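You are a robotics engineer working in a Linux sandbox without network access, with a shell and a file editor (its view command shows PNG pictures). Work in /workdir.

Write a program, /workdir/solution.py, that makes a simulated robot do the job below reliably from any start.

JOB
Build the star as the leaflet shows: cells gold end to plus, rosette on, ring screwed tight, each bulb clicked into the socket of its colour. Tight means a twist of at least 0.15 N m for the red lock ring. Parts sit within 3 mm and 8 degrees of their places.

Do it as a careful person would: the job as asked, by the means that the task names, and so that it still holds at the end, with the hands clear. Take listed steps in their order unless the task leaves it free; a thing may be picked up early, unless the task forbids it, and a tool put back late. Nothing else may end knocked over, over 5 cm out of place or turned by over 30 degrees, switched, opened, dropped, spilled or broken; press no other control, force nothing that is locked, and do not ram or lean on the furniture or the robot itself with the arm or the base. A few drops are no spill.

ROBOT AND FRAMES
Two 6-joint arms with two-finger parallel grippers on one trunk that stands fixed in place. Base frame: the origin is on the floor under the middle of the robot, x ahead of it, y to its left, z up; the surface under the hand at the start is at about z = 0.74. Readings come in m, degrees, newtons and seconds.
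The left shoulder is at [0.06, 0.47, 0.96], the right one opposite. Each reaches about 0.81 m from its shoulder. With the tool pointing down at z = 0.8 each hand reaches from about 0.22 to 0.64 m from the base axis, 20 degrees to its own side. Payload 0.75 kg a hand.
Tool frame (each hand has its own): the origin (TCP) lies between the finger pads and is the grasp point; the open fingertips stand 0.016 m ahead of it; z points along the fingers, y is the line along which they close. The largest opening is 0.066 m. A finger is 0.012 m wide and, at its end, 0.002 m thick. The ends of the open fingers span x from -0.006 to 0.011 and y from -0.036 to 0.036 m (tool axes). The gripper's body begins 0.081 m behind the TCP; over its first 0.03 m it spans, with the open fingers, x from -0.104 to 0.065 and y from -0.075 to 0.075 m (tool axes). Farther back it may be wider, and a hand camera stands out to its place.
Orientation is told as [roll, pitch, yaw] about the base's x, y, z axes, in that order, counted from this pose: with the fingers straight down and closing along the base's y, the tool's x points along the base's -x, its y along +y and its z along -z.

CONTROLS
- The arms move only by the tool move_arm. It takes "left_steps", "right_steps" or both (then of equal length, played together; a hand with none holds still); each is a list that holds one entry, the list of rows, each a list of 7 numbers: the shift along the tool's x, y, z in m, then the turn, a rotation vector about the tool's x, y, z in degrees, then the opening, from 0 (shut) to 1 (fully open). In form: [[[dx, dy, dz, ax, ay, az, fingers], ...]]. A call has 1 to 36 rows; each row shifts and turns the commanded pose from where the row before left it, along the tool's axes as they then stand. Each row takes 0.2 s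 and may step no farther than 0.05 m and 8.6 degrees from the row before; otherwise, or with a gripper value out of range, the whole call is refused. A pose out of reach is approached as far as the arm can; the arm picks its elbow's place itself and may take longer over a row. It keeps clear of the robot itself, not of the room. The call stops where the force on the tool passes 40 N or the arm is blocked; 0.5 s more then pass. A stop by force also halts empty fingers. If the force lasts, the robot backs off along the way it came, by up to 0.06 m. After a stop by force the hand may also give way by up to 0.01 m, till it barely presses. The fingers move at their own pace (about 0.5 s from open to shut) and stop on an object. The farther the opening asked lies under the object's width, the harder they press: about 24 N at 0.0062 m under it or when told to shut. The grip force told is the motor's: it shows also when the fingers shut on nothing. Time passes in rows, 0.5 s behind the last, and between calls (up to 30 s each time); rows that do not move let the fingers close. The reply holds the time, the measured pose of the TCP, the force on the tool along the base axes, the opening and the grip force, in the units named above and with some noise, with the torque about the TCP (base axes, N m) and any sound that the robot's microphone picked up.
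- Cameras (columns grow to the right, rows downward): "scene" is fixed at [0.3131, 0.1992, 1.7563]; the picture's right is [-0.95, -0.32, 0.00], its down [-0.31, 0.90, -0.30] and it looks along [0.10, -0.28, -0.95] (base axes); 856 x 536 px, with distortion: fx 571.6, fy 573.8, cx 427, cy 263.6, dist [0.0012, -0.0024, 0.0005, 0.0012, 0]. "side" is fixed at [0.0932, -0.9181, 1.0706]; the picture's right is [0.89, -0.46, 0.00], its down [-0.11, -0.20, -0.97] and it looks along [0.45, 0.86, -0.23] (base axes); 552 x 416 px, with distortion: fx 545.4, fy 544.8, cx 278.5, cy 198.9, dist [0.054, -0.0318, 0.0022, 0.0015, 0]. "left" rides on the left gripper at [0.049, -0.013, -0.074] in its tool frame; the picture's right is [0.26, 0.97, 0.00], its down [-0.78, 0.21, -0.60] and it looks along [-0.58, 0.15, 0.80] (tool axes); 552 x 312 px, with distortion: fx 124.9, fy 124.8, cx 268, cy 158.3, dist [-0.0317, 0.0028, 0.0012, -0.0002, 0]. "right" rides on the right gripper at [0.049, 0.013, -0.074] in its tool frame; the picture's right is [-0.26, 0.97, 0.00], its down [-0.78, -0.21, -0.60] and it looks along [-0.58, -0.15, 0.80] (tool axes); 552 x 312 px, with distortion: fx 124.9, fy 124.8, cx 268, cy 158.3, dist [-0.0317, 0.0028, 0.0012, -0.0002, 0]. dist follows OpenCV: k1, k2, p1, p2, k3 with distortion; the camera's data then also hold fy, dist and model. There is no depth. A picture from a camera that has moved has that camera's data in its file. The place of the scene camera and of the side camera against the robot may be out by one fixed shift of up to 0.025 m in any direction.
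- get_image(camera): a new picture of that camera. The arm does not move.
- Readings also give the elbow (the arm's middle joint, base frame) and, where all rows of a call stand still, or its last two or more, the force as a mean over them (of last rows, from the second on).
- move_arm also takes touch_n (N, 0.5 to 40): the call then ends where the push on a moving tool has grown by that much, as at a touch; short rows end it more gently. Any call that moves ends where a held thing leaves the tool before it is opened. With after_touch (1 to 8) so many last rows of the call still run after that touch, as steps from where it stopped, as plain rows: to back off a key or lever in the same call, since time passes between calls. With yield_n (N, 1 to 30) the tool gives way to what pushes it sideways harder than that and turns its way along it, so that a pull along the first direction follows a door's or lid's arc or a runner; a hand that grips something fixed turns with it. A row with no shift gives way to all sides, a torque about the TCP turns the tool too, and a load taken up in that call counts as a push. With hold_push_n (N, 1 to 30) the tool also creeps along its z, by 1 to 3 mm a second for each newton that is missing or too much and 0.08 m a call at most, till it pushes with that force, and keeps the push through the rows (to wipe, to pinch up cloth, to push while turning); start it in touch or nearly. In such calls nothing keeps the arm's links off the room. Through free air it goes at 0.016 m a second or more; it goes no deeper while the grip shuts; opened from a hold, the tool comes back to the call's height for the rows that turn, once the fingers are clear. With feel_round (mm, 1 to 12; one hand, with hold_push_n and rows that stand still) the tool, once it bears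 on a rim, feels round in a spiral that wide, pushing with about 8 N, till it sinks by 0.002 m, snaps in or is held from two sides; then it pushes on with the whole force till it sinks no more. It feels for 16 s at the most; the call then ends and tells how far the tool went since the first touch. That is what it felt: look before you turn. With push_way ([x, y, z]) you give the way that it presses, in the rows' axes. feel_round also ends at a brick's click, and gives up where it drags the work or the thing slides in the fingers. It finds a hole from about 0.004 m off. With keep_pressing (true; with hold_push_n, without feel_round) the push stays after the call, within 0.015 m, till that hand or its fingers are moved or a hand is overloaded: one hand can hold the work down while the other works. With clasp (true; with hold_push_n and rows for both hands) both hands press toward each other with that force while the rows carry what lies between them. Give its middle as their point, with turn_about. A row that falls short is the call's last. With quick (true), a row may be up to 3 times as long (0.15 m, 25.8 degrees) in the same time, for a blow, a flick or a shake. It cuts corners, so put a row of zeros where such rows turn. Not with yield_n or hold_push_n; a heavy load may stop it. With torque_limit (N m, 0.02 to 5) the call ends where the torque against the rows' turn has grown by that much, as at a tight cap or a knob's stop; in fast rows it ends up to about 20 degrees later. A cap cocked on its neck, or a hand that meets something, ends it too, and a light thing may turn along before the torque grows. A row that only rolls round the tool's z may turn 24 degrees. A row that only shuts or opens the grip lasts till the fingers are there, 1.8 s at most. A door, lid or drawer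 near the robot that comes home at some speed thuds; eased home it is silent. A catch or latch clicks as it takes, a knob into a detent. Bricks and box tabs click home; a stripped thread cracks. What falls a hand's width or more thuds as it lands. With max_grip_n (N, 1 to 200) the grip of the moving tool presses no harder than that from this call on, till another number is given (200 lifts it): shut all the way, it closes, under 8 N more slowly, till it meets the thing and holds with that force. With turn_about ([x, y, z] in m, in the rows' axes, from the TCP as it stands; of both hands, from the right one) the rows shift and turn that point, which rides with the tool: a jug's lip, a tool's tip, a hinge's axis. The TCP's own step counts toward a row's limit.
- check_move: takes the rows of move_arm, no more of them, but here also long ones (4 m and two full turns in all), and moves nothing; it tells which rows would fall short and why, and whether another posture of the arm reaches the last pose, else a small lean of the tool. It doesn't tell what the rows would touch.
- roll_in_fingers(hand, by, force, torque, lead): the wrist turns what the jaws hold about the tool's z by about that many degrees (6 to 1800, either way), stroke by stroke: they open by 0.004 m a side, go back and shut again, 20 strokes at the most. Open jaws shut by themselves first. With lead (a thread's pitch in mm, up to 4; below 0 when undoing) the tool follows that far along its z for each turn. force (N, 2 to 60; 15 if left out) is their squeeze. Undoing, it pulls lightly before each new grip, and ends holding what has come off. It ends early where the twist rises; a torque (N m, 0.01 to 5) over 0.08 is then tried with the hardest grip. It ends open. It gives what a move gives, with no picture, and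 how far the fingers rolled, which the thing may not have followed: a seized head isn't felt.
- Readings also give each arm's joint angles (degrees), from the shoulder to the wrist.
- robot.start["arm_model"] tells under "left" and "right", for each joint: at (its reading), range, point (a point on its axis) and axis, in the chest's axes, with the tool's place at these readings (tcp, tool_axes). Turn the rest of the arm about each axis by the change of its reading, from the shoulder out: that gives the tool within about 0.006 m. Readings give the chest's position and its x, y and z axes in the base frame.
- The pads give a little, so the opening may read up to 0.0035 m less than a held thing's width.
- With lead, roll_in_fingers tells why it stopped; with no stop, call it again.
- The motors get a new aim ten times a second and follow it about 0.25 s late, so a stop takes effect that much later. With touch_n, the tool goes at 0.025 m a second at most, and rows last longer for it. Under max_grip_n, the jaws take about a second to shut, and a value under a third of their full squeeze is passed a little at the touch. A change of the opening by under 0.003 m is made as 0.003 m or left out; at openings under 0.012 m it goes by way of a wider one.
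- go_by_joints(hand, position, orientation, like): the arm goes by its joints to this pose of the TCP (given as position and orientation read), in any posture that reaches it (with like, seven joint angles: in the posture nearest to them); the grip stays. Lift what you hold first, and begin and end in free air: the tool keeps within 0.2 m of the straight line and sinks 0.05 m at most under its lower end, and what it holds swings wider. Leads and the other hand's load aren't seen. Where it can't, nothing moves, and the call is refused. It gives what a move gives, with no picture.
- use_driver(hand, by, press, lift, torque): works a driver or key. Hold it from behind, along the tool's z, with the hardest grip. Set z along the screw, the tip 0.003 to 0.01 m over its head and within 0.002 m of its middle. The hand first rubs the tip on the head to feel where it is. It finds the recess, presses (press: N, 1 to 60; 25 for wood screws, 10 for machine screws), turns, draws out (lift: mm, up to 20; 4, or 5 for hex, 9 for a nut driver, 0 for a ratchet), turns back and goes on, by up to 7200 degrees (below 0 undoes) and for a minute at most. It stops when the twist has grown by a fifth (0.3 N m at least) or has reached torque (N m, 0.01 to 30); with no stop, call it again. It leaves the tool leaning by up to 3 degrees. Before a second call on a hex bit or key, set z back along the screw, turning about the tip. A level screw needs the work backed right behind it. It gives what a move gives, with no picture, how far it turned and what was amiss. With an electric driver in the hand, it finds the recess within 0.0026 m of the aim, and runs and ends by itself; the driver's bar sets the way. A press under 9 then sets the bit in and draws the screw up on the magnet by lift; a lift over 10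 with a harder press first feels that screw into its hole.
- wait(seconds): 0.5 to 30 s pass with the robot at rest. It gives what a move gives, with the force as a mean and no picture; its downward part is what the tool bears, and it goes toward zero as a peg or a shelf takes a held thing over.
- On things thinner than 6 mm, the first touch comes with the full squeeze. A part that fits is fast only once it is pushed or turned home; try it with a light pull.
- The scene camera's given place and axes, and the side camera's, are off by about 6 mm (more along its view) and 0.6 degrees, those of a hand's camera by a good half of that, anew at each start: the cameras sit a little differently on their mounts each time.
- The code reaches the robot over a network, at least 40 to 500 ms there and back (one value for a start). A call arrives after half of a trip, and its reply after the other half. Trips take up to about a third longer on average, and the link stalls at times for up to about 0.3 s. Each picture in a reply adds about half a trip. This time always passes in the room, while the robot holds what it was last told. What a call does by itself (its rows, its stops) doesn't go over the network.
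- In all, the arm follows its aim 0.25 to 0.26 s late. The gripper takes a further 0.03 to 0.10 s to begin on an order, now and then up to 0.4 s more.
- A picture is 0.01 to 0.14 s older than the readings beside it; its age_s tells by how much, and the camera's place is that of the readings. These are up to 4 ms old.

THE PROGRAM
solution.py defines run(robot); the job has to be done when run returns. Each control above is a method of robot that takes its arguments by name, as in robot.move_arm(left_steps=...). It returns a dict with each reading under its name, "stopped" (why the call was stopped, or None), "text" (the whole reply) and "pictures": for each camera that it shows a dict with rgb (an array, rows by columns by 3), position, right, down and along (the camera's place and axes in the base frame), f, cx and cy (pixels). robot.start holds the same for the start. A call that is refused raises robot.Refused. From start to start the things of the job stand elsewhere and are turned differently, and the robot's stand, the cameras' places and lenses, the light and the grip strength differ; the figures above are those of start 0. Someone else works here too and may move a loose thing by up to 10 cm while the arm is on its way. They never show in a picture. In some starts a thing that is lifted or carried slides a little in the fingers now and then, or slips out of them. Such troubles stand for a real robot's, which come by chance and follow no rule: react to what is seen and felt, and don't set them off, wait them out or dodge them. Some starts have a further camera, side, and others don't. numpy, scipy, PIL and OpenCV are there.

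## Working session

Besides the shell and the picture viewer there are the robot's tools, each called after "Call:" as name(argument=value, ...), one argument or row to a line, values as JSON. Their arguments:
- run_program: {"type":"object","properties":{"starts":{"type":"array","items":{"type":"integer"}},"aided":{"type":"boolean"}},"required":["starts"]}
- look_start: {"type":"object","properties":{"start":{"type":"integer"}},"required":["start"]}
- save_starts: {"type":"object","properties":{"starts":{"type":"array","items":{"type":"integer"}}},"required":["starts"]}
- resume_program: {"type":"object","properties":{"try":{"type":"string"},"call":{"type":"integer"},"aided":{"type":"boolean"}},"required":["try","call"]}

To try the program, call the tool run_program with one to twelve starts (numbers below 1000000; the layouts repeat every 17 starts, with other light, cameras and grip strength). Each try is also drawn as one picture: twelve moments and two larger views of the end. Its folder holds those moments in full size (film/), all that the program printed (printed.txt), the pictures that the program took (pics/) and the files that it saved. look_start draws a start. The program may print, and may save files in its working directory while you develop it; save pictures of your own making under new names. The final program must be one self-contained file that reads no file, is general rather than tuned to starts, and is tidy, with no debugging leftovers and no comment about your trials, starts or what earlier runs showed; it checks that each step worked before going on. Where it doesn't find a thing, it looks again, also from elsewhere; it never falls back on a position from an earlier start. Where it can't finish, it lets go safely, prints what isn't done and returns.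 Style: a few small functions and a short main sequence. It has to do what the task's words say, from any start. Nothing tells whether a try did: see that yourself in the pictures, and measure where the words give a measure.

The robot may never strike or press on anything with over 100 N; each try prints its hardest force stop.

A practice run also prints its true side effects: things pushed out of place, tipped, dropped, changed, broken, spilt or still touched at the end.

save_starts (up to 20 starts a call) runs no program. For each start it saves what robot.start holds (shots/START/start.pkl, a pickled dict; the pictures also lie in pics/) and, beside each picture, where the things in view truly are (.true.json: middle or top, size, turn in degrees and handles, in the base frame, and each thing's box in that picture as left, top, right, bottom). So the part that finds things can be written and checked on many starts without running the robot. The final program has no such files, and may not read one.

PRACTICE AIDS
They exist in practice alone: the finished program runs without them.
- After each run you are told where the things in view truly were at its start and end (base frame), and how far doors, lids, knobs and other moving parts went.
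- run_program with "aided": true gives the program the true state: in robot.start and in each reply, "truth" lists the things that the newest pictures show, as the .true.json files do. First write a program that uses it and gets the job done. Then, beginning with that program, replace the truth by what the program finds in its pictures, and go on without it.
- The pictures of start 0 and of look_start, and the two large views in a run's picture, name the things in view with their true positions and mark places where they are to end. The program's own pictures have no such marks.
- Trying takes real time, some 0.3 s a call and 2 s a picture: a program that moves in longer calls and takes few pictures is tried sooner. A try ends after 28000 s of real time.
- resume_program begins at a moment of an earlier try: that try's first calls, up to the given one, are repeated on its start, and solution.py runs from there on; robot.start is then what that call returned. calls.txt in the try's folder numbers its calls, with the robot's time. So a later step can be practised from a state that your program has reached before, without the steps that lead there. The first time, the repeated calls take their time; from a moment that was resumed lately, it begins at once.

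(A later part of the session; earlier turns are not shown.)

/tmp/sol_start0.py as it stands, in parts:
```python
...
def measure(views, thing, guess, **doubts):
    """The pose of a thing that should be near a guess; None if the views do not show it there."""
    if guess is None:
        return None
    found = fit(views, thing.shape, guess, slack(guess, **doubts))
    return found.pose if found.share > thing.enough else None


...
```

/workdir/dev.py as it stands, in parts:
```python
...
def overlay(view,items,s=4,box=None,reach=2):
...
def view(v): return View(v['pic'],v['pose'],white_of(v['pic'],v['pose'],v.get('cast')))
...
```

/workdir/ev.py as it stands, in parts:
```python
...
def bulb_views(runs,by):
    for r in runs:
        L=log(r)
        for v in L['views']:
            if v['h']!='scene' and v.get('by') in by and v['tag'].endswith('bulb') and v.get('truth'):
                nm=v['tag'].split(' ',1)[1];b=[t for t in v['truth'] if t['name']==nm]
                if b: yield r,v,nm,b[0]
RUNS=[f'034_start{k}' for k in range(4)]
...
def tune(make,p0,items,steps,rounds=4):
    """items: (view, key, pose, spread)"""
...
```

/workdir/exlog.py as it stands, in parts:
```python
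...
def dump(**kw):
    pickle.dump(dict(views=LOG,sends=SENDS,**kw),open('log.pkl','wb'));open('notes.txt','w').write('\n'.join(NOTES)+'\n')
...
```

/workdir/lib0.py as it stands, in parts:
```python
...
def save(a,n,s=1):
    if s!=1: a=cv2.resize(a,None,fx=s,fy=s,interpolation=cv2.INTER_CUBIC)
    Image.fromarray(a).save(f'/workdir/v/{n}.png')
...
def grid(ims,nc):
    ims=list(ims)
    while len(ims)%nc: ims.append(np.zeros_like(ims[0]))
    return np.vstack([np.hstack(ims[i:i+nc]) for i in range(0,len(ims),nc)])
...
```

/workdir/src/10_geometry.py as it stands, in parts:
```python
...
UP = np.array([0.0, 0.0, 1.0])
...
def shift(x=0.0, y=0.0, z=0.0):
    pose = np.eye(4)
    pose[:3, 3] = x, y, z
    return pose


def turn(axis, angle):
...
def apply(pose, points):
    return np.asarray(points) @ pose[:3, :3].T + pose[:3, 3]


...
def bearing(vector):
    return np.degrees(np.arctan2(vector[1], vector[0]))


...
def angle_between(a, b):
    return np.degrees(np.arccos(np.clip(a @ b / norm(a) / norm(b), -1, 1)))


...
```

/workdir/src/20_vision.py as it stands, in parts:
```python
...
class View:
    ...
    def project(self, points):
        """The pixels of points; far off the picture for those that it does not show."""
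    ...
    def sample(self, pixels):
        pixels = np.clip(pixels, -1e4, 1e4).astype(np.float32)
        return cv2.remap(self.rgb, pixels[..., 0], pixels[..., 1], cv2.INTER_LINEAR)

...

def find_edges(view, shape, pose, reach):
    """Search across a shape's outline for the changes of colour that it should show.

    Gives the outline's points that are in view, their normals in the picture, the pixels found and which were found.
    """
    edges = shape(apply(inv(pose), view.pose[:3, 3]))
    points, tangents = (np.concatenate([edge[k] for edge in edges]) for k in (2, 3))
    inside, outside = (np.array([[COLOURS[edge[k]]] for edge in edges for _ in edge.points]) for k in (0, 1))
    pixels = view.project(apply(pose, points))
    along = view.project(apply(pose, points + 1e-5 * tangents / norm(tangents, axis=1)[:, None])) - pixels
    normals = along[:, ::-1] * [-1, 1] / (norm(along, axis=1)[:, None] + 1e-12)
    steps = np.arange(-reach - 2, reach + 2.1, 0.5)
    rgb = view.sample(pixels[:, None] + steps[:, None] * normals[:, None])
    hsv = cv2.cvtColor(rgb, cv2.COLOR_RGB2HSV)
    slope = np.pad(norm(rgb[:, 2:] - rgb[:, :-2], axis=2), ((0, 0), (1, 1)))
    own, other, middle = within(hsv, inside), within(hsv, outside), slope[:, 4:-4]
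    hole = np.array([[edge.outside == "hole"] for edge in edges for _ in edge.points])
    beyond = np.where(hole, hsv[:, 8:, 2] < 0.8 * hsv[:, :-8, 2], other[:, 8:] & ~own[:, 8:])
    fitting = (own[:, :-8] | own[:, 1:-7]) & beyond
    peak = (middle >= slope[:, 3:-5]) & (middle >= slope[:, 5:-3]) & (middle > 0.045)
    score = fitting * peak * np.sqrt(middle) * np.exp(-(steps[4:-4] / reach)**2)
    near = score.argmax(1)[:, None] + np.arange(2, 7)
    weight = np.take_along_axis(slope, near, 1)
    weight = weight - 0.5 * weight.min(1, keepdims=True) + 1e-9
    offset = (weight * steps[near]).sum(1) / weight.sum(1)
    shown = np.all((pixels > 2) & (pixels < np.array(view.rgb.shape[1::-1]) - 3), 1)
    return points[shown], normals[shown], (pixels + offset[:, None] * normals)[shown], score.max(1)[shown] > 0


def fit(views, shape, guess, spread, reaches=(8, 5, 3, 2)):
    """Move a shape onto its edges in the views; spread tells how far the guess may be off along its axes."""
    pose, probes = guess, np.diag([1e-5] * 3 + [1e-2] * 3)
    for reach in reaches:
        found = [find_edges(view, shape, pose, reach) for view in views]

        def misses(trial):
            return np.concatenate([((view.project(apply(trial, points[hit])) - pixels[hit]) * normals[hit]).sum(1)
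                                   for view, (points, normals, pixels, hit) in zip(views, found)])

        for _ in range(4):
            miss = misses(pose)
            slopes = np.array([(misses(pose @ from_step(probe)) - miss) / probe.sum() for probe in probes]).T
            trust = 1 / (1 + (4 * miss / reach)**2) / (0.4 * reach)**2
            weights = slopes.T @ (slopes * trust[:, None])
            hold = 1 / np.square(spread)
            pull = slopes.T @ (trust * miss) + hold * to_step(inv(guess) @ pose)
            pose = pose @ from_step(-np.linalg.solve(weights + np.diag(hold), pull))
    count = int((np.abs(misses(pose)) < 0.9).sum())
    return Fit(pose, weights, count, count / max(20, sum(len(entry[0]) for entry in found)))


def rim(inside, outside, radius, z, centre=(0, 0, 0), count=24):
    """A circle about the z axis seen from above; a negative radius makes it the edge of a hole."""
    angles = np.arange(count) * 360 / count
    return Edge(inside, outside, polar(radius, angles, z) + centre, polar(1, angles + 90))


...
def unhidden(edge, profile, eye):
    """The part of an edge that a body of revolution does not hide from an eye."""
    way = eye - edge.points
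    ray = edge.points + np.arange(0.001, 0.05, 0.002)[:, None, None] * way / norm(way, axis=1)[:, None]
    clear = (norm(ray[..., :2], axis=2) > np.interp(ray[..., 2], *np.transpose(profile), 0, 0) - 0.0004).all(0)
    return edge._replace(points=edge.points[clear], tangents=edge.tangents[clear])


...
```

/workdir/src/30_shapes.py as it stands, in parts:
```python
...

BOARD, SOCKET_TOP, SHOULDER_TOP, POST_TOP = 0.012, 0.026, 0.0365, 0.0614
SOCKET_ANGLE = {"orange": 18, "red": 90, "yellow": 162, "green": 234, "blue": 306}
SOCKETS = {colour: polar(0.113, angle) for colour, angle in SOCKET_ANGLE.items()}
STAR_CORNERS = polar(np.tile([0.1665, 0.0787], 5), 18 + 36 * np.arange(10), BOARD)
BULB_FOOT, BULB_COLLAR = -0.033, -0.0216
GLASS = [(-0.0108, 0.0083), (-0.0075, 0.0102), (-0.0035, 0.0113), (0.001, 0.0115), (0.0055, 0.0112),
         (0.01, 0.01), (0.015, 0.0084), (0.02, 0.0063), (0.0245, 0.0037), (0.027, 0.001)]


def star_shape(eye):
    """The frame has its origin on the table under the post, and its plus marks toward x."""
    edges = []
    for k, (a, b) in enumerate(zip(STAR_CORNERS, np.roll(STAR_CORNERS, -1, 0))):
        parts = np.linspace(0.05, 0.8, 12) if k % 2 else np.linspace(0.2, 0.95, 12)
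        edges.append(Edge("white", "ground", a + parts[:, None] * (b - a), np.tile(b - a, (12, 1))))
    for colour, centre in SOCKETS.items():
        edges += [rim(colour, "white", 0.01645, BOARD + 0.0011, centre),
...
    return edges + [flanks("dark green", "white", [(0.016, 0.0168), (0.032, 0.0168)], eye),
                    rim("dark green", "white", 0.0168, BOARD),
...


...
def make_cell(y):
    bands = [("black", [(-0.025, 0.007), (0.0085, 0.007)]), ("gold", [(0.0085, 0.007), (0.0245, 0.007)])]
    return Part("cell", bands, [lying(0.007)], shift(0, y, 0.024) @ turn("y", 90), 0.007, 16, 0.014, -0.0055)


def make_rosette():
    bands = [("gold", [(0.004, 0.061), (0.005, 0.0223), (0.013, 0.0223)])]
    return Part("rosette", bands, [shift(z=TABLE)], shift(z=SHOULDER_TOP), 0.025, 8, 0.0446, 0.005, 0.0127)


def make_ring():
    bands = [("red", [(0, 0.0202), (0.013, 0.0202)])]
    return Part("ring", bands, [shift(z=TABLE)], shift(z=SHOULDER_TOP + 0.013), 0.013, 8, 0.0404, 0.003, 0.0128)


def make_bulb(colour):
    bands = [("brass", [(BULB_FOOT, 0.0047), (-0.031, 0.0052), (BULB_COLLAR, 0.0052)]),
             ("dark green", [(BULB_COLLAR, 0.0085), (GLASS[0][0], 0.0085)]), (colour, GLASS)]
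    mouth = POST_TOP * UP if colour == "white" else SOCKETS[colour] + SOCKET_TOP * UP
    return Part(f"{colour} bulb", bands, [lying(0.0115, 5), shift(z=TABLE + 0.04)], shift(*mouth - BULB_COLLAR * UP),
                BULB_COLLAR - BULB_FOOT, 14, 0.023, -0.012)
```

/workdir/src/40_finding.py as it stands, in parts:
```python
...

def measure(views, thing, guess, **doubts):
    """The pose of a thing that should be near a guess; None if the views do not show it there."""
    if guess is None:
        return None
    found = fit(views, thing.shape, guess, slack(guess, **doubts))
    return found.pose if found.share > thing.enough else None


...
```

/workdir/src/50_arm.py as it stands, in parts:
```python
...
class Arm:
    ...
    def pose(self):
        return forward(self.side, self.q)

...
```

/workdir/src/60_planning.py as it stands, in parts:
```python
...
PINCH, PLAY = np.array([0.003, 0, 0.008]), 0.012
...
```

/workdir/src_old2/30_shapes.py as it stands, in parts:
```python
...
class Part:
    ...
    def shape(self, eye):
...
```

View /workdir/v/a.png

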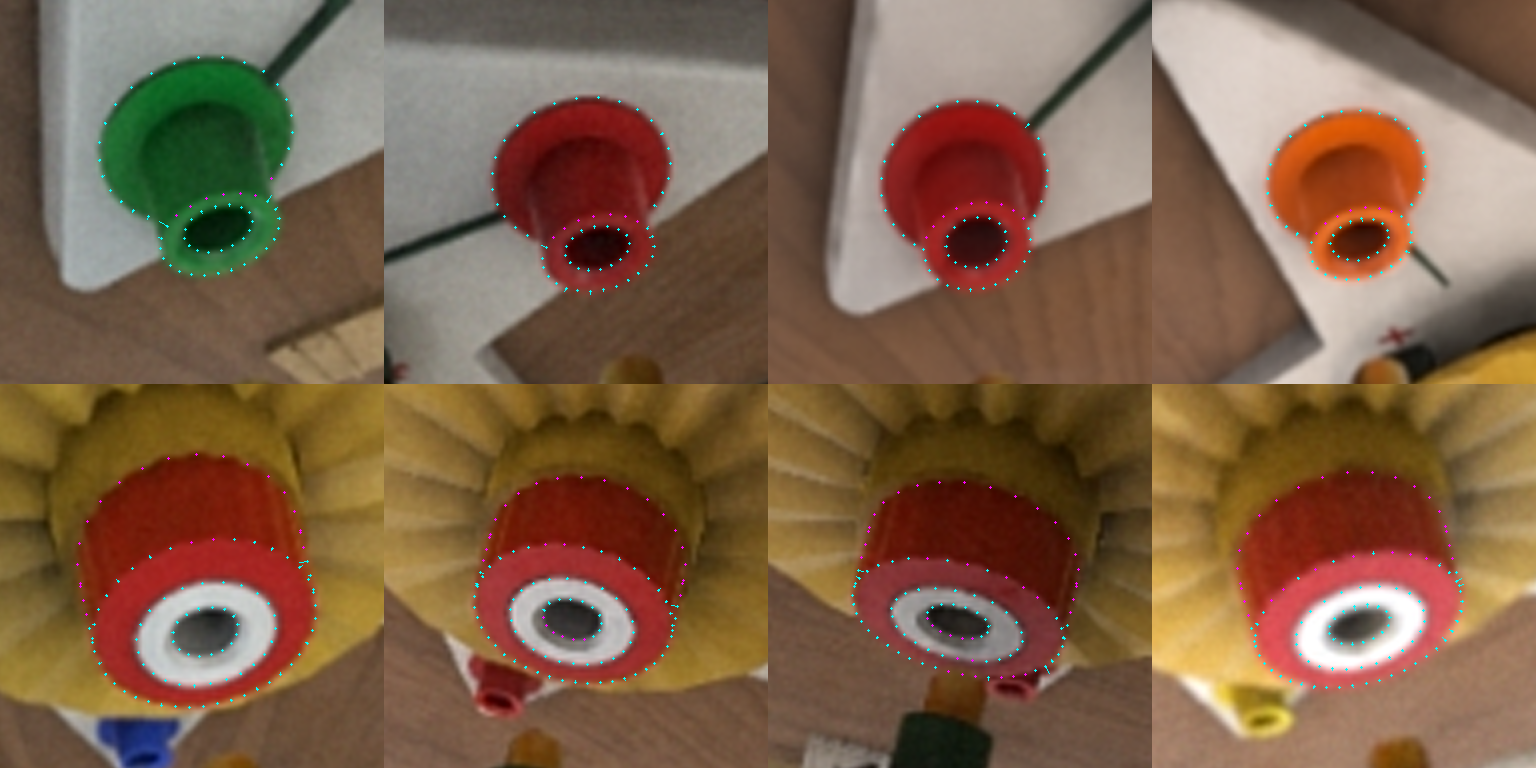

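```bash
cd /workdir && cat >> ev.py <<'E'
def bright(V,g):
    W=copy(V);W.rgb=V.rgb*np.float32(g);return W
def held_views(runs):
    out=[]
    for r,v,nm,t in bulb_views(runs,('pick','line_up','lay_down')):
        if t['tilt'] in range(12,70) or v['opening']<.0205: continue
        V=view(v);part=make_bulb(nm.split()[0]);best=None
        for pitch in range(0,360,10):
            g=v['tool']@shift(.003,0,.009)@turn('y',pitch)
            if abs(angle_between(g[:3,2],UP)-t['tilt'])>14: continue
            for gain in (1,1.6,2.5):
                f=fit([bright(V,gain)],part.shape,g,(.003,.003,.003,5,5,.01),(12,8,5,3,2))
                if best is None or f.count>best[0].count: best=f,gain
        if best: out.append((r,v,nm,t,V,best[0].pose,best[1],best[0].share))
    return out
E
cat > t.py <<'E'
from ev import *
H=held_views(RUNS)
pickle.dump([(r,v,nm,t,p,g,s) for r,v,nm,t,V,p,g,s in H],open('held.pkl','wb'))
for r,v,nm,t,V,p,g,s in H:
    h=inv(v['tool'])@p
    print(r[-1],v['call'],v['by'][:4],nm[:3],'gain',g,'share',round(s,2),'tilt',round(angle_between(p[:3,2],UP),1),t['tilt'],'at',(h[:3,3]*1e3).round(1),'pitch',round(np.degrees(np.arctan2(h[0,2],h[2,2])),1),'y',round(np.degrees(h[1,2]),1))
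save(grid([overlay(bright(V,g),[(make_bulb(nm.split()[0]).shape,p)],4,(64,110)) for r,v,nm,t,V,p,g,s in H[::5][:12]],6),'a')
E
time python3 t.py
```

```text
0 252 pick whi gain 2.5 share 0.44 tilt 102.8 95 at [1.5 0.1 7.9] pitch -112.3 y -0.6
0 254 line whi gain 1.6 share 0.25 tilt 4.5 4 at [4.4 0.1 4.5] pitch -127.3 y 1.9
0 280 pick gre gain 1.6 share 0.59 tilt 96.0 95 at [ 0.9 -0.1 11.3] pitch -114.4 y 0.9
0 282 line gre gain 2.5 share 0.52 tilt 2.3 0 at [ 1.6 -0.1 10.4] pitch -118.3 y 1.4
0 301 pick blu gain 1 share 0.7 tilt 94.1 94 at [2.3 0.  8.5] pitch -125.8 y -1.6
0 303 line blu gain 1.6 share 0.64 tilt 1.6 2 at [ 2.1 -0.4  8.8] pitch -126.5 y 0.5
0 322 pick yel gain 2.5 share 0.83 tilt 93.1 95 at [ 1.3 -0.2 11.8] pitch 57.1 y -0.3
0 324 lay_ yel gain 1.6 share 0.84 tilt 96.0 98 at [ 1.4 -0.1 11.5] pitch 56.9 y -1.0
0 388 pick ora gain 1.6 share 0.7 tilt 92.5 94 at [ 2.4 -0.2  8.7] pitch 52.5 y -0.4
0 390 lay_ ora gain 1.6 share 0.78 tilt 94.9 95 at [ 2.7 -0.1  8. ] pitch 50.3 y -0.6
0 406 pick ora gain 1.6 share 0.57 tilt 82.4 84 at [ 1.3 -0.2 10.6] pitch -137.3 y 1.0
0 409 line ora gain 2.5 share 0.41 tilt 12.9 9 at [ 2.5  0.2 10.2] pitch -140.1 y 0.6
0 435 pick red gain 1 share 0.7 tilt 95.7 95 at [ 2.3 -0.  10.1] pitch -119.4 y -0.8
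0 438 line red gain 2.5 share 0.46 tilt 3.5 2 at [ 1.5 -0.  11.4] pitch -125.3 y -0.2
1 257 pick whi gain 2.5 share 0.51 tilt 85.7 84 at [-0.6  0.3 11.7] pitch -134.5 y -1.8
1 259 line whi gain 2.5 share 0.41 tilt 2.5 8 at [ 1.8 -0.6  8.9] pitch -125.5 y -1.2
1 266 line whi gain 2.5 share 0.3 tilt 3.3 1 at [ 1.7 -0.3  4.3] pitch -122.9 y -1.0
1 285 pick red gain 1.6 share 0.62 tilt 98.6 94 at [2.1 0.3 7.2] pitch -121.2 y -1.8
1 287 line red gain 2.5 share 0.59 tilt 2.3 1 at [3.  0.1 7.3] pitch -126.3 y 0.3
1 294 line red gain 1.6 share 0.51 tilt 12.3 6 at [3.9 0.9 4.5] pitch -113.3 y -0.2
1 301 line red gain 2.5 share 0.52 tilt 3.3 6 at [1.9 0.7 6.2] pitch -118.4 y -0.5
1 309 lay_ red gain 1.6 share 0.73 tilt 103.7 104 at [-0.2  0.   4.3] pitch -111.1 y -0.7
1 328 pick red gain 1.6 share 0.66 tilt 83.0 84 at [2.8 0.6 7.6] pitch -136.7 y 0.5
1 330 line red gain 2.5 share 0.49 tilt 10.2 3 at [2.9 0.7 7. ] pitch -122.5 y -1.3
1 337 line red gain 2.5 share 0.54 tilt 1.1 2 at [-0.2  0.8  6.9] pitch -132.1 y 1.2
1 388 pick yel gain 1 share 0.62 tilt 89.6 92 at [3.5 0.4 7.4] pitch -130.5 y 0.4
1 391 line yel gain 2.5 share 0.52 tilt 1.8 0 at [ 2.9  0.5 12.3] pitch -131.1 y 1.0
1 398 line yel gain 2.5 share 0.49 tilt 6.6 6 at [ 1.4  0.9 13.4] pitch -136.6 y 1.1
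1 417 pick ora gain 1.6 share 0.57 tilt 82.4 84 at [ 1.9  1.  11.3] pitch -97.5 y -0.2
1 420 lay_ ora gain 1.6 share 0.56 tilt 95.3 90 at [3.1 0.  8.9] pitch -91.2 y 0.6
1 436 pick ora gain 1.6 share 0.57 tilt 86.4 85 at [-1.5  0.2 12.7] pitch -133.3 y 1.7
1 439 line ora gain 2.5 share 0.31 tilt 19.8 9 at [ 1.9  1.1 10.4] pitch -148.3 y 2.5
1 524 pick gre gain 1.6 share 0.59 tilt 97.0 95 at [ 2.8  0.3 11.1] pitch 82.9 y -0.5
1 526 lay_ gre gain 2.5 share 0.64 tilt 92.3 94 at [ 3.1  0.6 10.5] pitch 86.2 y -2.3
1 542 pick gre gain 1.6 share 0.54 tilt 94.7 95 at [ 0.8  0.7 11.6] pitch -124.8 y -1.0
1 545 line gre gain 2.5 share 0.52 tilt 1.0 3 at [ 1.6  0.8 11.4] pitch -127.7 y -0.2
1 552 line gre gain 2.5 share 0.41 tilt 9.9 8 at [ 0.6  0.6 10.5] pitch -116.6 y -2.5
1 559 line gre gain 2.5 share 0.43 tilt 3.2 4 at [1.3 0.5 9.7] pitch -123.3 y -1.9
1 567 lay_ gre gain 1.6 share 0.59 tilt 105.7 106 at [1.5 0.1 9.6] pitch -117.3 y 0.5
1 586 pick gre gain 1 share 0.61 tilt 82.6 85 at [ 2.5  0.7 10.1] pitch -137.6 y 0.2
1 590 line gre gain 2.5 share 0.44 tilt 7.7 6 at [ 2.3  0.7 10.2] pitch -121.4 y -1.4
1 597 line gre gain 2.5 share 0.4 tilt 14.4 8 at [-1.2  0.8  6.5] pitch -115.4 y 3.8
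1 604 line gre gain 1.6 share 0.38 tilt 2.5 6 at [-4.7 -0.2  8.5] pitch -127.7 y 0.5
2 207 pick whi gain 1 share 0.43 tilt 89.7 94 at [ 3.1 -0.6  7.1] pitch -125.0 y -0.0
2 210 line whi gain 2.5 share 0.3 tilt 5.3 3 at [ 1.8  2.2 11.9] pitch -116.4 y 4.4
2 229 pick gre gain 2.5 share 0.51 tilt 95.0 95 at [ 2.7 -0.9 10. ] pitch -119.9 y 0.2
2 231 line gre gain 1.6 share 0.46 tilt 2.6 3 at [ 3.7 -0.8  8.8] pitch -122.9 y 0.7
2 250 pick blu gain 1 share 0.69 tilt 94.0 95 at [ 1.5 -0.3  7.7] pitch -126.1 y 0.7
2 252 line blu gain 1.6 share 0.54 tilt 4.0 1 at [ 1.7 -0.6  7.5] pitch -121.8 y 1.0
2 271 pick yel gain 1.6 share 0.8 tilt 94.3 95 at [ 2.2 -0.5  8.7] pitch 70.9 y -0.3
2 273 lay_ yel gain 1.6 share 0.8 tilt 97.1 96 at [ 2.4 -0.4  8.3] pitch 69.3 y -0.9
2 337 pick ora gain 1 share 0.56 tilt 92.2 92 at [ 3.3 -0.5  6.9] pitch -122.7 y 1.3
2 339 line ora gain 2.5 share 0.44 tilt 1.6 1 at [ 2.8 -0.6  9.2] pitch -121.5 y 0.9
2 358 pick red gain 1 share 0.59 tilt 93.9 96 at [ 0.8 -0.7  7.5] pitch -121.4 y -0.1
2 360 line red gain 2.5 share 0.4 tilt 6.3 1 at [ 1.  -0.5  8.2] pitch -112.8 y -0.9
3 208 pick whi gain 2.5 share 0.46 tilt 89.1 93 at [6.4 0.5 8.2] pitch -75.6 y -1.5
3 210 lay_ whi gain 2.5 share 0.53 tilt 97.5 93 at [6.  0.7 6.5] pitch -66.7 y -1.3
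real	0m23.387s
user	0m23.289s
sys	0m0.324s
```

View /workdir/v/a.png

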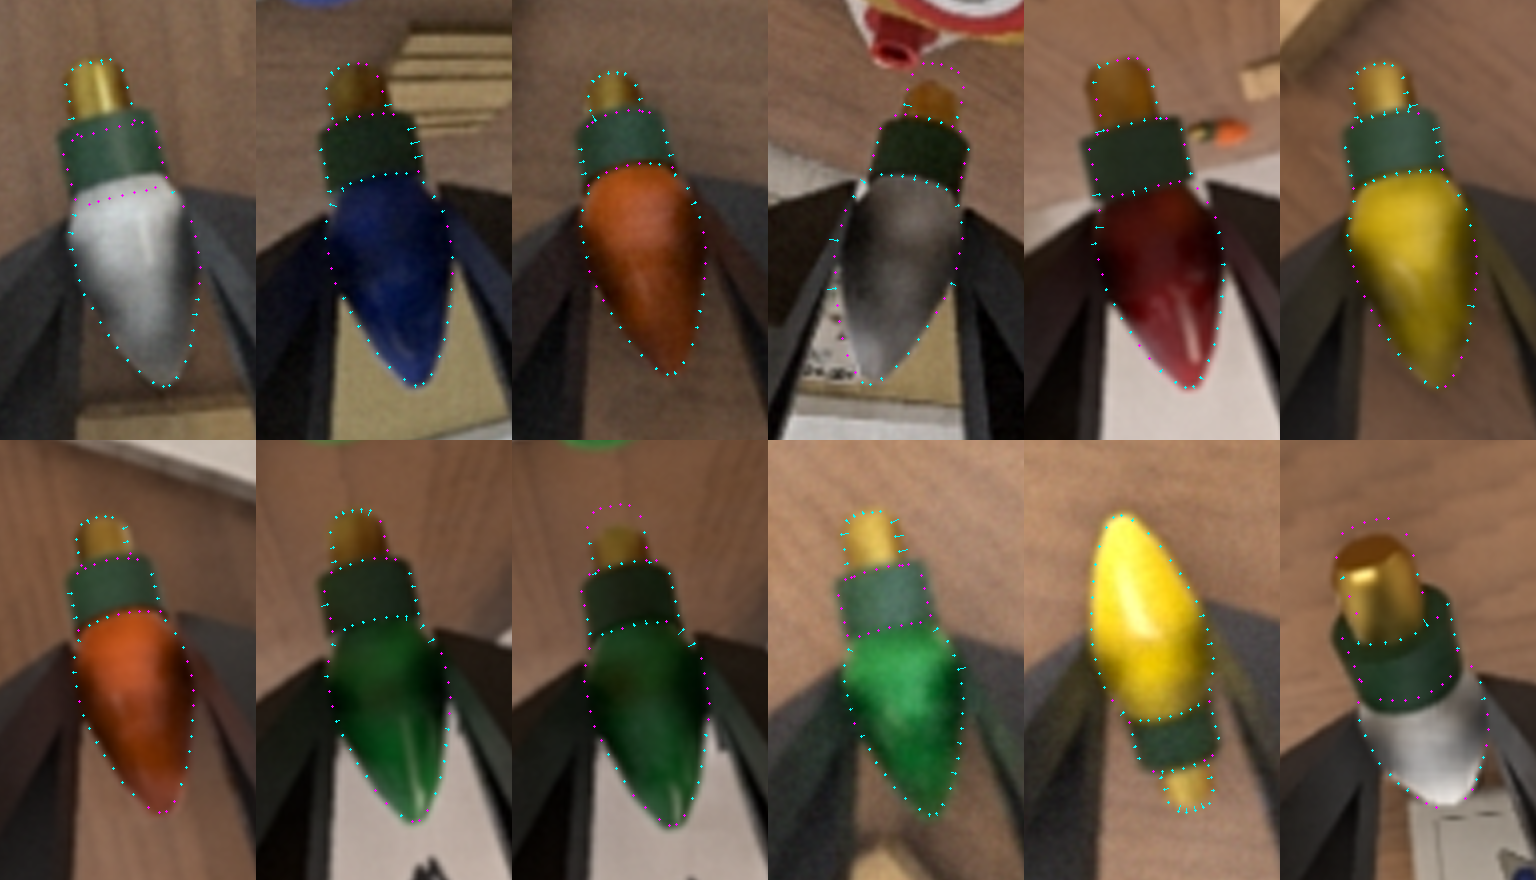

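```bash
cd /workdir && cat > ev2.py <<'E'
from ev import *
import dev
G=dev.__dict__
H=pickle.load(open('held.pkl','rb'));VS=[view(h[1]) for h in H]
OPT=dict(thr=.025,pw=1.,tang=1.,gam=1.,dv=1.)
_fe=G['find_edges']
def blind_edges(view,shape,pose,reach):
    edges = shape(apply(inv(pose), view.pose[:3, 3]))
    points, tangents = (np.concatenate([edge[k] for edge in edges]) for k in (2, 3))
    pixels = view.project(apply(pose, points))
    along = view.project(apply(pose, points + 1e-5 * tangents / norm(tangents, axis=1)[:, None])) - pixels
    along/=(norm(along, axis=1)[:, None] + 1e-12)
    normals = along[:, ::-1] * [-1, 1]
    steps = np.arange(-reach - 2, reach + 2.1, 0.5)
    rgb = sum(view.sample((pixels+k*OPT['tang']*along)[:, None] + steps[:, None] * normals[:, None]) for k in(-1,0,1))/3
    rgb=rgb**OPT['gam']
    d=rgb[:, 2:] - rgb[:, :-2];d=d-(1-OPT['dv'])*d.mean(2,keepdims=True)
    slope = np.pad(norm(d, axis=2), ((0, 0), (1, 1)));middle=slope[:, 4:-4]
    peak = (middle >= slope[:, 3:-5]) & (middle >= slope[:, 5:-3]) & (middle > OPT['thr'])
    score = peak * middle**OPT['pw'] * np.exp(-(steps[4:-4] / reach)**2)
    near = score.argmax(1)[:, None] + np.arange(2, 7)
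    weight = np.take_along_axis(slope, near, 1)
    weight = weight - 0.5 * weight.min(1, keepdims=True) + 1e-9
    offset = (weight * steps[near]).sum(1) / weight.sum(1)
    return points, normals, pixels + offset[:, None] * normals, score.max(1) > 0
def blind(on):
    G['find_edges']=blind_edges if on else _fe
    import ev;ev.find_edges=G['find_edges']
def bulb(p,col):
    foot,br,col0,cr,col1,*g=p;tip=g[-1]
    glass=list(zip([col1,-.0075,-.0035,.001,.0055,.01,.015,.02,.0245,tip],g[:-1]+[.001]))
    b=make_bulb(col);b.bands=[('brass',[(foot,br-.0005),(foot+.002,br),(col0,br)]),('dark green',[(col0,cr),(col1,cr)]),(col,glass)];b.profile=np.concatenate([x for _,x in b.bands]);return b.shape
P0=[-.033,.0052,-.0216,.0085,-.0108,.0083,.0102,.0113,.0115,.0112,.01,.0084,.0063,.0037,.027]
def score(poses,name=''):
    e=np.array([angle_between(p[:3,2],UP)-h[3]['tilt'] for p,h in zip(poses,H)]);hov=np.array([h[1]['by']=='line_up' for h in H])
    print(name,'lying mean %.1f rms %.1f max %.1f | hover mean %.1f rms %.1f max %.1f'%tuple(f(x) for x in(e[~hov],e[hov]) for f in(np.mean,lambda x:np.sqrt((x**2).mean()),lambda x:np.abs(x).max())),flush=True);return e
SP=(.003,.003,.003,8,8,.01)
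def refit(p,reaches=(5,4,3,2,2)): return [fit([V],bulb(p,h[2].split()[0]),h[4],SP,reaches).pose for V,h in zip(VS,H)]
E
cat > t.py <<'E'
from ev2 import *
score([h[4] for h in H],'class');blind(1)
for o in [{},dict(gam=.6),dict(dv=.5),dict(pw=.5),dict(gam=.6,dv=.5,thr=.015)]:
    old=dict(OPT);OPT.update(o);score(refit(P0),o);OPT.update(old)
OPT.update(gam=.6,dv=.5,thr=.015);ps=refit(P0)
items=[(V,h[2].split()[0],q,SP) for V,h,q in zip(VS,H,ps)][::2]
p,_=tune(bulb,P0,items,[3e-4,2e-4,3e-4,2e-4,3e-4]+[2e-4]*3+[1e-9]+[2e-4]*5+[3e-4],3)
score(refit(p),'tuned');print(p.round(5).tolist())
E
time python3 t.py
```

```text
class lying mean 0.0 rms 2.6 max 7.8 | hover mean 1.7 rms 3.9 max 10.8
{} lying mean -1.0 rms 1.8 max 3.6 | hover mean -0.1 rms 2.5 max 7.4
{'gam': 0.6} lying mean -1.1 rms 1.9 max 4.7 | hover mean -0.0 rms 2.3 max 6.7
{'dv': 0.5} lying mean -1.0 rms 1.7 max 3.6 | hover mean -0.1 rms 2.6 max 9.8
{'pw': 0.5} lying mean -1.0 rms 1.7 max 3.5 | hover mean -0.1 rms 2.3 max 7.2
{'gam': 0.6, 'dv': 0.5, 'thr': 0.015} lying mean -0.8 rms 1.7 max 4.0 | hover mean -0.3 rms 2.1 max 6.4
0 0.412 [-32.4    5.16 -22.2    8.9  -11.13   8.5   10.    11.25  11.5   11.09   9.6    8.06   6.01   3.78  27.39]
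1 0.383 [-32.55   5.36 -22.24   9.13 -11.17   8.7    9.93  11.2   11.5   10.98   9.41   7.78   6.02   4.18  26.79]
2 0.357 [-32.78   5.62 -22.31   9.16 -11.13   8.59   9.73  11.11  11.5   10.93   9.47   7.78   5.96   3.98  26.95]
tuned lying mean -0.2 rms 1.3 max 3.2 | hover mean 0.1 rms 1.1 max 2.2
[-0.03278, 0.00562, -0.02231, 0.00916, -0.01113, 0.00859, 0.00973, 0.01111, 0.0115, 0.01093, 0.00947, 0.00778, 0.00596, 0.00398, 0.02695]
real	0m43.701s
user	0m43.771s
sys	0m0.112s
```

```bash
cd /workdir && cat > t.py <<'E'
from ev2 import *
blind(1)
P1=[-0.03278, 0.00562, -0.02231, 0.00916, -0.01113, 0.00859, 0.00973, 0.01111, 0.0115, 0.01093, 0.00947, 0.00778, 0.00596, 0.00398, 0.02695]
res={}
for k,o in enumerate([dict(gam=1,dv=1,thr=.02,pw=.5,tang=0),dict(gam=1,dv=1,thr=.02,pw=.5,tang=1),dict(gam=.5,dv=1,thr=.015,pw=.5,tang=1)]):
    OPT.update(o);ps=refit(P1)
    items=[(V,h[2].split()[0],q,SP) for V,h,q in zip(VS,H,ps)]
    import io,contextlib
    with contextlib.redirect_stdout(io.StringIO()): p,_=tune(bulb,P1,items,[3e-4,2e-4,3e-4,2e-4,3e-4]+[2e-4]*3+[1e-9]+[2e-4]*5+[3e-4],2)
    ps=refit(p);score(ps,o);print((p*1e3).round(2).tolist());res[k]=p,ps,o
pickle.dump(res,open('res.pkl','wb'))
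E
time python3 t.py
```

```text
{'gam': 1, 'dv': 1, 'thr': 0.02, 'pw': 0.5, 'tang': 0} lying mean -0.8 rms 1.5 max 3.5 | hover mean -0.1 rms 1.1 max 3.0
[-32.84, 5.84, -22.32, 9.26, -11.02, 8.39, 9.7, 11.44, 11.5, 11.06, 9.6, 8.01, 6.16, 3.66, 27.07]
{'gam': 1, 'dv': 1, 'thr': 0.02, 'pw': 0.5, 'tang': 1} lying mean -2.3 rms 2.7 max 5.1 | hover mean -0.1 rms 2.3 max 6.3
[-33.3, 5.92, -22.39, 9.34, -11.05, 7.99, 9.86, 11.63, 11.5, 11.04, 9.63, 8.08, 6.09, 3.63, 26.97]
{'gam': 0.5, 'dv': 1, 'thr': 0.015, 'pw': 0.5, 'tang': 1} lying mean -1.5 rms 2.4 max 5.8 | hover mean -0.3 rms 2.1 max 7.1
[-33.35, 5.89, -22.52, 9.24, -11.16, 8.37, 9.36, 11.2, 11.5, 10.75, 9.49, 7.91, 6.0, 3.57, 27.17]
real	2m16.102s
user	2m16.126s
sys	0m0.156s
```

```bash
cd /workdir && python3 - <<'E'
p='/workdir/src/20_vision.py';s=open(p).read()
s=s.replace('''def find_edges(view, shape, pose, reach):
    """Search across a shape's outline for the changes of colour that it should show.
''','''def find_edges(view, shape, pose, reach, by_colour=True):
    """Search across a shape's outline for the changes of colour that it should show, or for any change.
''')
s=s.replace('''    fitting = (own[:, :-8] | own[:, 1:-7]) & beyond
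    peak = (middle >= slope[:, 3:-5]) & (middle >= slope[:, 5:-3]) & (middle > 0.045)
''','''    fitting = (own[:, :-8] | own[:, 1:-7]) & beyond & (middle > 0.045) if by_colour else middle > 0.02
    peak = (middle >= slope[:, 3:-5]) & (middle >= slope[:, 5:-3])
''')
s=s.replace('''def fit(views, shape, guess, spread, reaches=(8, 5, 3, 2)):
    """Move a shape onto its edges in the views; spread tells how far the guess may be off along its axes."""
    pose, probes = guess, np.diag([1e-5] * 3 + [1e-2] * 3)
    for reach in reaches:
        found = [find_edges(view, shape, pose, reach) for view in views]

        def misses(trial):
            return np.concatenate([((view.project(apply(trial, points[hit])) - pixels[hit]) * normals[hit]).sum(1)
                                   for view, (points, normals, pixels, hit) in zip(views, found)])
''','''def fit(view, shape, guess, spread, reaches=(8, 5, 3, 2), by_colour=True):
    """Move a shape onto its edges in a view; spread tells how far the guess may be off along its axes."""
    pose, probes = guess, np.diag([1e-5] * 3 + [1e-2] * 3)
    for reach in reaches:
        points, normals, pixels, hit = find_edges(view, shape, pose, reach, by_colour)

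        def misses(trial):
            return ((view.project(apply(trial, points[hit])) - pixels[hit]) * normals[hit]).sum(1)
''')
s=s.replace("count / max(20, sum(len(entry[0]) for entry in found)))","count / max(20, len(points)))")
open(p,'w').write(s)
import re,glob
for p in glob.glob('/workdir/src/*.py')+['/workdir/ev.py','/workdir/ev2.py']:
    s=open(p).read()
    s=re.sub(r'(fit|measure)\(\[([^\[\]]+?)\], ?',r'\1(\2, ',s).replace('def measure(views,','def measure(view,').replace('fit(views, thing','fit(view, thing').replace('None if the views do not show it there','None if the view does not show it there')
    open(p,'w').write(s)
p='/workdir/src/30_shapes.py';s=open(p).read()
s=s.replace('''BOARD, SOCKET_TOP, SHOULDER_TOP, POST_TOP = 0.012, 0.026, 0.0365, 0.0614''','''BOARD, SOCKET_TOP, SHOULDER_TOP, POST_TOP, CHAMFER = 0.012, 0.028, 0.0365, 0.0626, 0.0015''')
s=s.replace('''BULB_FOOT, BULB_COLLAR = -0.033, -0.0216
GLASS = [(-0.0108, 0.0083), (-0.0075, 0.0102), (-0.0035, 0.0113), (0.001, 0.0115), (0.0055, 0.0112),
         (0.01, 0.01), (0.015, 0.0084), (0.02, 0.0063), (0.0245, 0.0037), (0.027, 0.001)]
''','''BULB_FOOT, BULB_COLLAR = -0.0328, -0.0223
GLASS = [(-0.011, 0.0084), (-0.0075, 0.0097), (-0.0035, 0.0114), (0.001, 0.0115), (0.0055, 0.0111),
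         (0.01, 0.0096), (0.015, 0.008), (0.02, 0.0062), (0.0245, 0.0037), (0.027, 0.001)]
''')
s=s.replace('''rim(colour, "hole", -0.0058, SOCKET_TOP, centre, 12)]''','''rim(colour, "hole", -0.006, SOCKET_TOP - CHAMFER, centre, 12)]''')
s=s.replace('''rim("white", "hole", -0.0059, POST_TOP, count=12)]
''','''rim("white", "hole", -0.006, POST_TOP - CHAMFER, count=12)]


def socket_shape(colour):
    """One socket, in the star's frame; the white one is in the post, with the lock ring round it."""
    if colour == "white":
        return lambda eye: [rim("red", "any", 0.0202, POST_TOP, count=40), rim("red", "any", -0.0127, POST_TOP),
                            rim("white", "hole", -0.006, POST_TOP - CHAMFER, count=16)]

    def edges(eye):
        flange = unhidden(rim(colour, "any", 0.01645, 0.0141, count=30), [(BOARD, 0.0104), (SOCKET_TOP, 0.0104)],
                          eye - SOCKETS[colour])
        return [edge._replace(points=edge.points + SOCKETS[colour]) for edge in (
            flange, rim(colour, "any", 0.0104, SOCKET_TOP), rim(colour, "hole", -0.006, SOCKET_TOP - CHAMFER, count=16))]
    return edges
''')
s=s.replace('''("brass", [(BULB_FOOT, 0.0047), (-0.031, 0.0052), (BULB_COLLAR, 0.0052)]),
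             ("dark green", [(BULB_COLLAR, 0.0085), (GLASS[0][0], 0.0085)])''','''("brass", [(BULB_FOOT, 0.0053), (-0.0308, 0.0058), (BULB_COLLAR, 0.0058)]),
             ("dark green", [(BULB_COLLAR, 0.0092), (GLASS[0][0], 0.0092)])''')
open(p,'w').write(s)
E
grep -n "fit(\[\|measure(\[" src/*.py; cat > t.py <<'E'
from ev import *
res=pickle.load(open('res.pkl','rb'));H=pickle.load(open('held.pkl','rb'));VS=[view(h[1]) for h in H];ref=res[0][1]
rng=np.random.default_rng(0);SP=(.004,.004,.004,10,10,.01)
F=np.array([0,0,BULB_FOOT])
def run(name,fn):
    rng=np.random.default_rng(0);E=[];S=[]
    for V,h,p in zip(VS,H,ref):
        T=h[1]['tool'];held=inv(T)@p;b=make_bulb(h[2].split()[0])
        for k in range(2):
            d=rng.uniform(-1,1,3)*[.005,.001,.005];g=T@shift(*held[:3,3]+d)@turn('y',rng.uniform(-14,14))@shift(*-held[:3,3])@held
            f=fn(V,b,g);E.append(norm(apply(f.pose,F)-apply(p,F))*1e3);S.append(f.share)
    E=np.array(E);S=np.array(S);print(name,'med %.2f >1.5: %d >3: %d of %d'%(np.median(E),(E>1.5).sum(),(E>3).sum(),len(E)),'share good',np.percentile(S[E<1.5],[0,10,50]).round(2),'bad',np.sort(S[E>3])[::-1][:6].round(2),flush=True)
run('blind',lambda V,b,g:fit(V,b.shape,g,SP,(12,8,5,3,2,2),False))
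run('class+blind',lambda V,b,g:fit(V,b.shape,fit(V,b.shape,g,SP,(12,8,5)).pose,SP,(5,3,2,2),False))
def multi(V,b,g,c):
    fs=[fit(V,b.shape,shift(*d)@g,SP,(10,6,4,3,2,2),False) for d in [np.zeros(3),.005*g[:3,2],-.005*g[:3,2]]]
    if c: fs.append(fit(V,b.shape,fit(V,b.shape,g,SP,(12,8,5)).pose,SP,(5,3,2,2),False))
    return max(fs,key=lambda f:f.count)
run('multi',lambda V,b,g:multi(V,b,g,0))
run('multi+c',lambda V,b,g:multi(V,b,g,1))
E
time python3 t.py
```

```text
blind med 0.29 >1.5: 5 >3: 3 of 114 share good [0.84 0.89 0.94] bad [0.73 0.67 0.54]
class+blind med 0.25 >1.5: 9 >3: 3 of 114 share good [0.72 0.89 0.95] bad [0.77 0.77 0.5 ]
multi med 0.27 >1.5: 1 >3: 0 of 114 share good [0.84 0.9  0.95] bad []
multi+c med 0.28 >1.5: 1 >3: 0 of 114 share good [0.86 0.9  0.95] bad []
real	0m39.282s
user	0m39.235s
sys	0m0.225s
```

```bash
cd /workdir && cat > t.py <<'E'
from ev import *
SP=(.004,.004,.004,10,10,.01);ims=[]
for r in RUNS:
  L=log(r);last=None
  for v in L['views']:
    if v['h']=='scene' or not v['tag'].startswith('install') or v['tag'].endswith('bulb') or v['by'] not in('pick','line_up','lay_down'): continue
    nm=v['tag'].split()[1];part={'cell':make_cell(0),'ring':make_ring(),'rosette':make_rosette()}[nm];V=view(v);T=v['tool']
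    t=min((t for t in v['truth'] if nm in t['name'] and 'rest' not in t['name']),key=lambda t:norm(t['centre']-T[:3,3]))
    c=apply(T,PINCH)
    gs=[shift(*c)@turn('z',bearing(T[:,1])+a)@turn('y',90) for a in(90,-90)] if nm=='cell' else [shift(*c-.005*UP)]
    g=max((fit(V,part.shape,g,(.004,.004,.004,3,3,.01),(12,8,5,3,2)) for g in gs),key=lambda f:f.count)
    f=max((fit(V,part.shape,shift(*d*g.pose[:3,2])@g.pose,SP,(10,6,4,3,2,2),False) for d in(0,.004,-.004)),key=lambda f:f.count)
    print(r[-1],v['call'],nm,v['by'][:4],'class %.2f %.1f'%(g.share,angle_between(g.pose[:3,2],UP)),'blind %.2f %.1f'%(f.share,angle_between(f.pose[:3,2],UP)),t['tilt'],((inv(T)@g.pose)[:3,3]*1e3).round(1),((inv(T)@f.pose)[:3,3]*1e3).round(1))
    if r[-1] in '01' and v['by']=='line_up': ims.append(overlay(V,[(part.shape,f.pose)],2,(192,192)))
save(grid(ims[:8],4),'a')
E
time python3 t.py
```

```text
0 118 cell pick class 0.33 88.9 blind 0.91 89.6 5 [ 5.2 -0.3 11.4] [ 4.9  0.2 11.9]
0 120 cell line class 0.52 88.6 blind 0.93 88.6 16 [ 5.5 -0.3 11.1] [ 5.3 -0.2 11.3]
0 138 cell pick class 0.52 91.1 blind 0.91 92.9 11 [ 1.8  0.3 17.2] [ 1.4  0.6 18.2]
0 140 cell line class 0.50 87.0 blind 0.93 85.4 23 [ 3.8  0.2 14.3] [ 5.  -0.1 12.6]
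0 158 rosette pick class 0.20 6.8 blind 0.49 7.6 0 [ 9.9 -6.4 14.8] [12.8 -5.5 16. ]
0 160 rosette line class 0.04 0.6 blind 0.40 3.9 2 [ 8.9 -1.2 11.6] [10.2  0.2 10.6]
0 179 ring pick class 0.81 1.6 blind 0.98 1.8 0 [ 2.8 -0.1 20.7] [ 2.7 -0.1 20.6]
0 181 ring line class 0.56 0.6 blind 0.95 0.6 2 [ 3.  -0.2 20.3] [ 2.8 -0.1 20.4]
1 120 cell pick class 0.54 90.8 blind 0.91 90.4 5 [ 2.   0.6 17.7] [ 1.3  1.  18.8]
1 122 cell line class 0.48 90.6 blind 0.96 89.6 11 [ 2.7  0.4 16.5] [ 1.8  1.  18.2]
1 140 cell pick class 0.44 89.8 blind 0.93 89.7 0 [ 2.5  0.7 13.9] [ 2.5  0.7 14.1]
1 142 cell line class 0.44 92.0 blind 0.69 94.9 6 [ 5.2 -1.  10.5] [ 8.1 -0.7  6.6]
1 173 rosette pick class 0.65 0.3 blind 0.90 0.3 0 [ 7.   0.4 25.1] [ 6.9  0.4 25. ]
1 175 rosette line class 0.64 0.3 blind 0.88 0.4 1 [ 6.9  0.5 25.1] [ 6.9  0.4 25.1]
1 194 ring pick class 0.80 1.3 blind 0.97 1.7 0 [ 2.8  0.5 22.8] [ 2.6  0.5 22.8]
1 196 ring line class 0.66 1.0 blind 0.94 0.7 2 [ 2.3  0.5 23. ] [ 2.3  0.6 23.1]
2 84 cell pick class 0.69 88.1 blind 0.83 85.1 4 [ 0.4  0.3 16.1] [ 0.1  1.  16.5]
2 86 cell line class 0.57 90.6 blind 0.81 93.0 10 [ 1.7  0.  15.3] [ 1.8 -0.1 14.9]
2 105 cell pick class 0.54 88.8 blind 0.91 86.1 3 [-0.2  0.2 14.1] [-0.6  0.3 14.8]
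2 107 cell line class 0.56 91.2 blind 0.87 91.3 10 [-0.3  0.2 14.5] [-0.7  0.5 15. ]
2 126 rosette pick class 0.61 0.6 blind 0.83 0.3 0 [11.2  0.1 23.8] [11.1  0.1 23.6]
2 128 rosette line class 0.49 0.4 blind 0.82 0.5 1 [11.2  0.  23.8] [11.1  0.1 23.7]
2 147 ring pick class 0.78 1.2 blind 0.97 1.6 0 [ 1.6 -0.1 21.1] [ 1.5 -0.1 20.9]
2 149 ring line class 0.53 0.9 blind 0.83 2.1 2 [ 1.   0.  22.3] [ 0.7  0.2 22.4]
3 89 cell pick class 0.63 89.1 blind 0.91 86.2 12 [ 0.2 -0.2 14.9] [-0.4  0.1 16. ]
3 91 cell line class 0.65 91.4 blind 0.83 92.1 2 [ 2.6 -0.5 12.3] [ 2.7 -0.6 12.2]
3 110 cell pick class 0.44 90.6 blind 0.93 94.0 18 [-0.   0.2 17.5] [-1.7  0.8 20.7]
3 112 cell line class 0.50 89.4 blind 0.98 89.1 24 [ 3.  -0.2 13.2] [ 3.2 -0.2 13. ]
3 130 rosette pick class 0.49 0.5 blind 0.77 0.2 0 [12.4 -0.3 20.9] [12.1 -0.2 21. ]
3 132 rosette line class 0.31 0.4 blind 0.60 0.9 2 [12.9 -0.2 21.2] [13.2 -0.2 20.8]
3 151 ring pick class 0.80 1.8 blind 0.95 3.3 0 [ 2.9 -0.5 22.1] [ 2.5 -0.6 22.1]
3 153 ring line class 0.56 1.5 blind 0.88 1.8 3 [ 2.5 -0.2 22.6] [ 2.3 -0.2 22.6]
real	0m9.505s
user	0m9.343s
sys	0m0.292s
```

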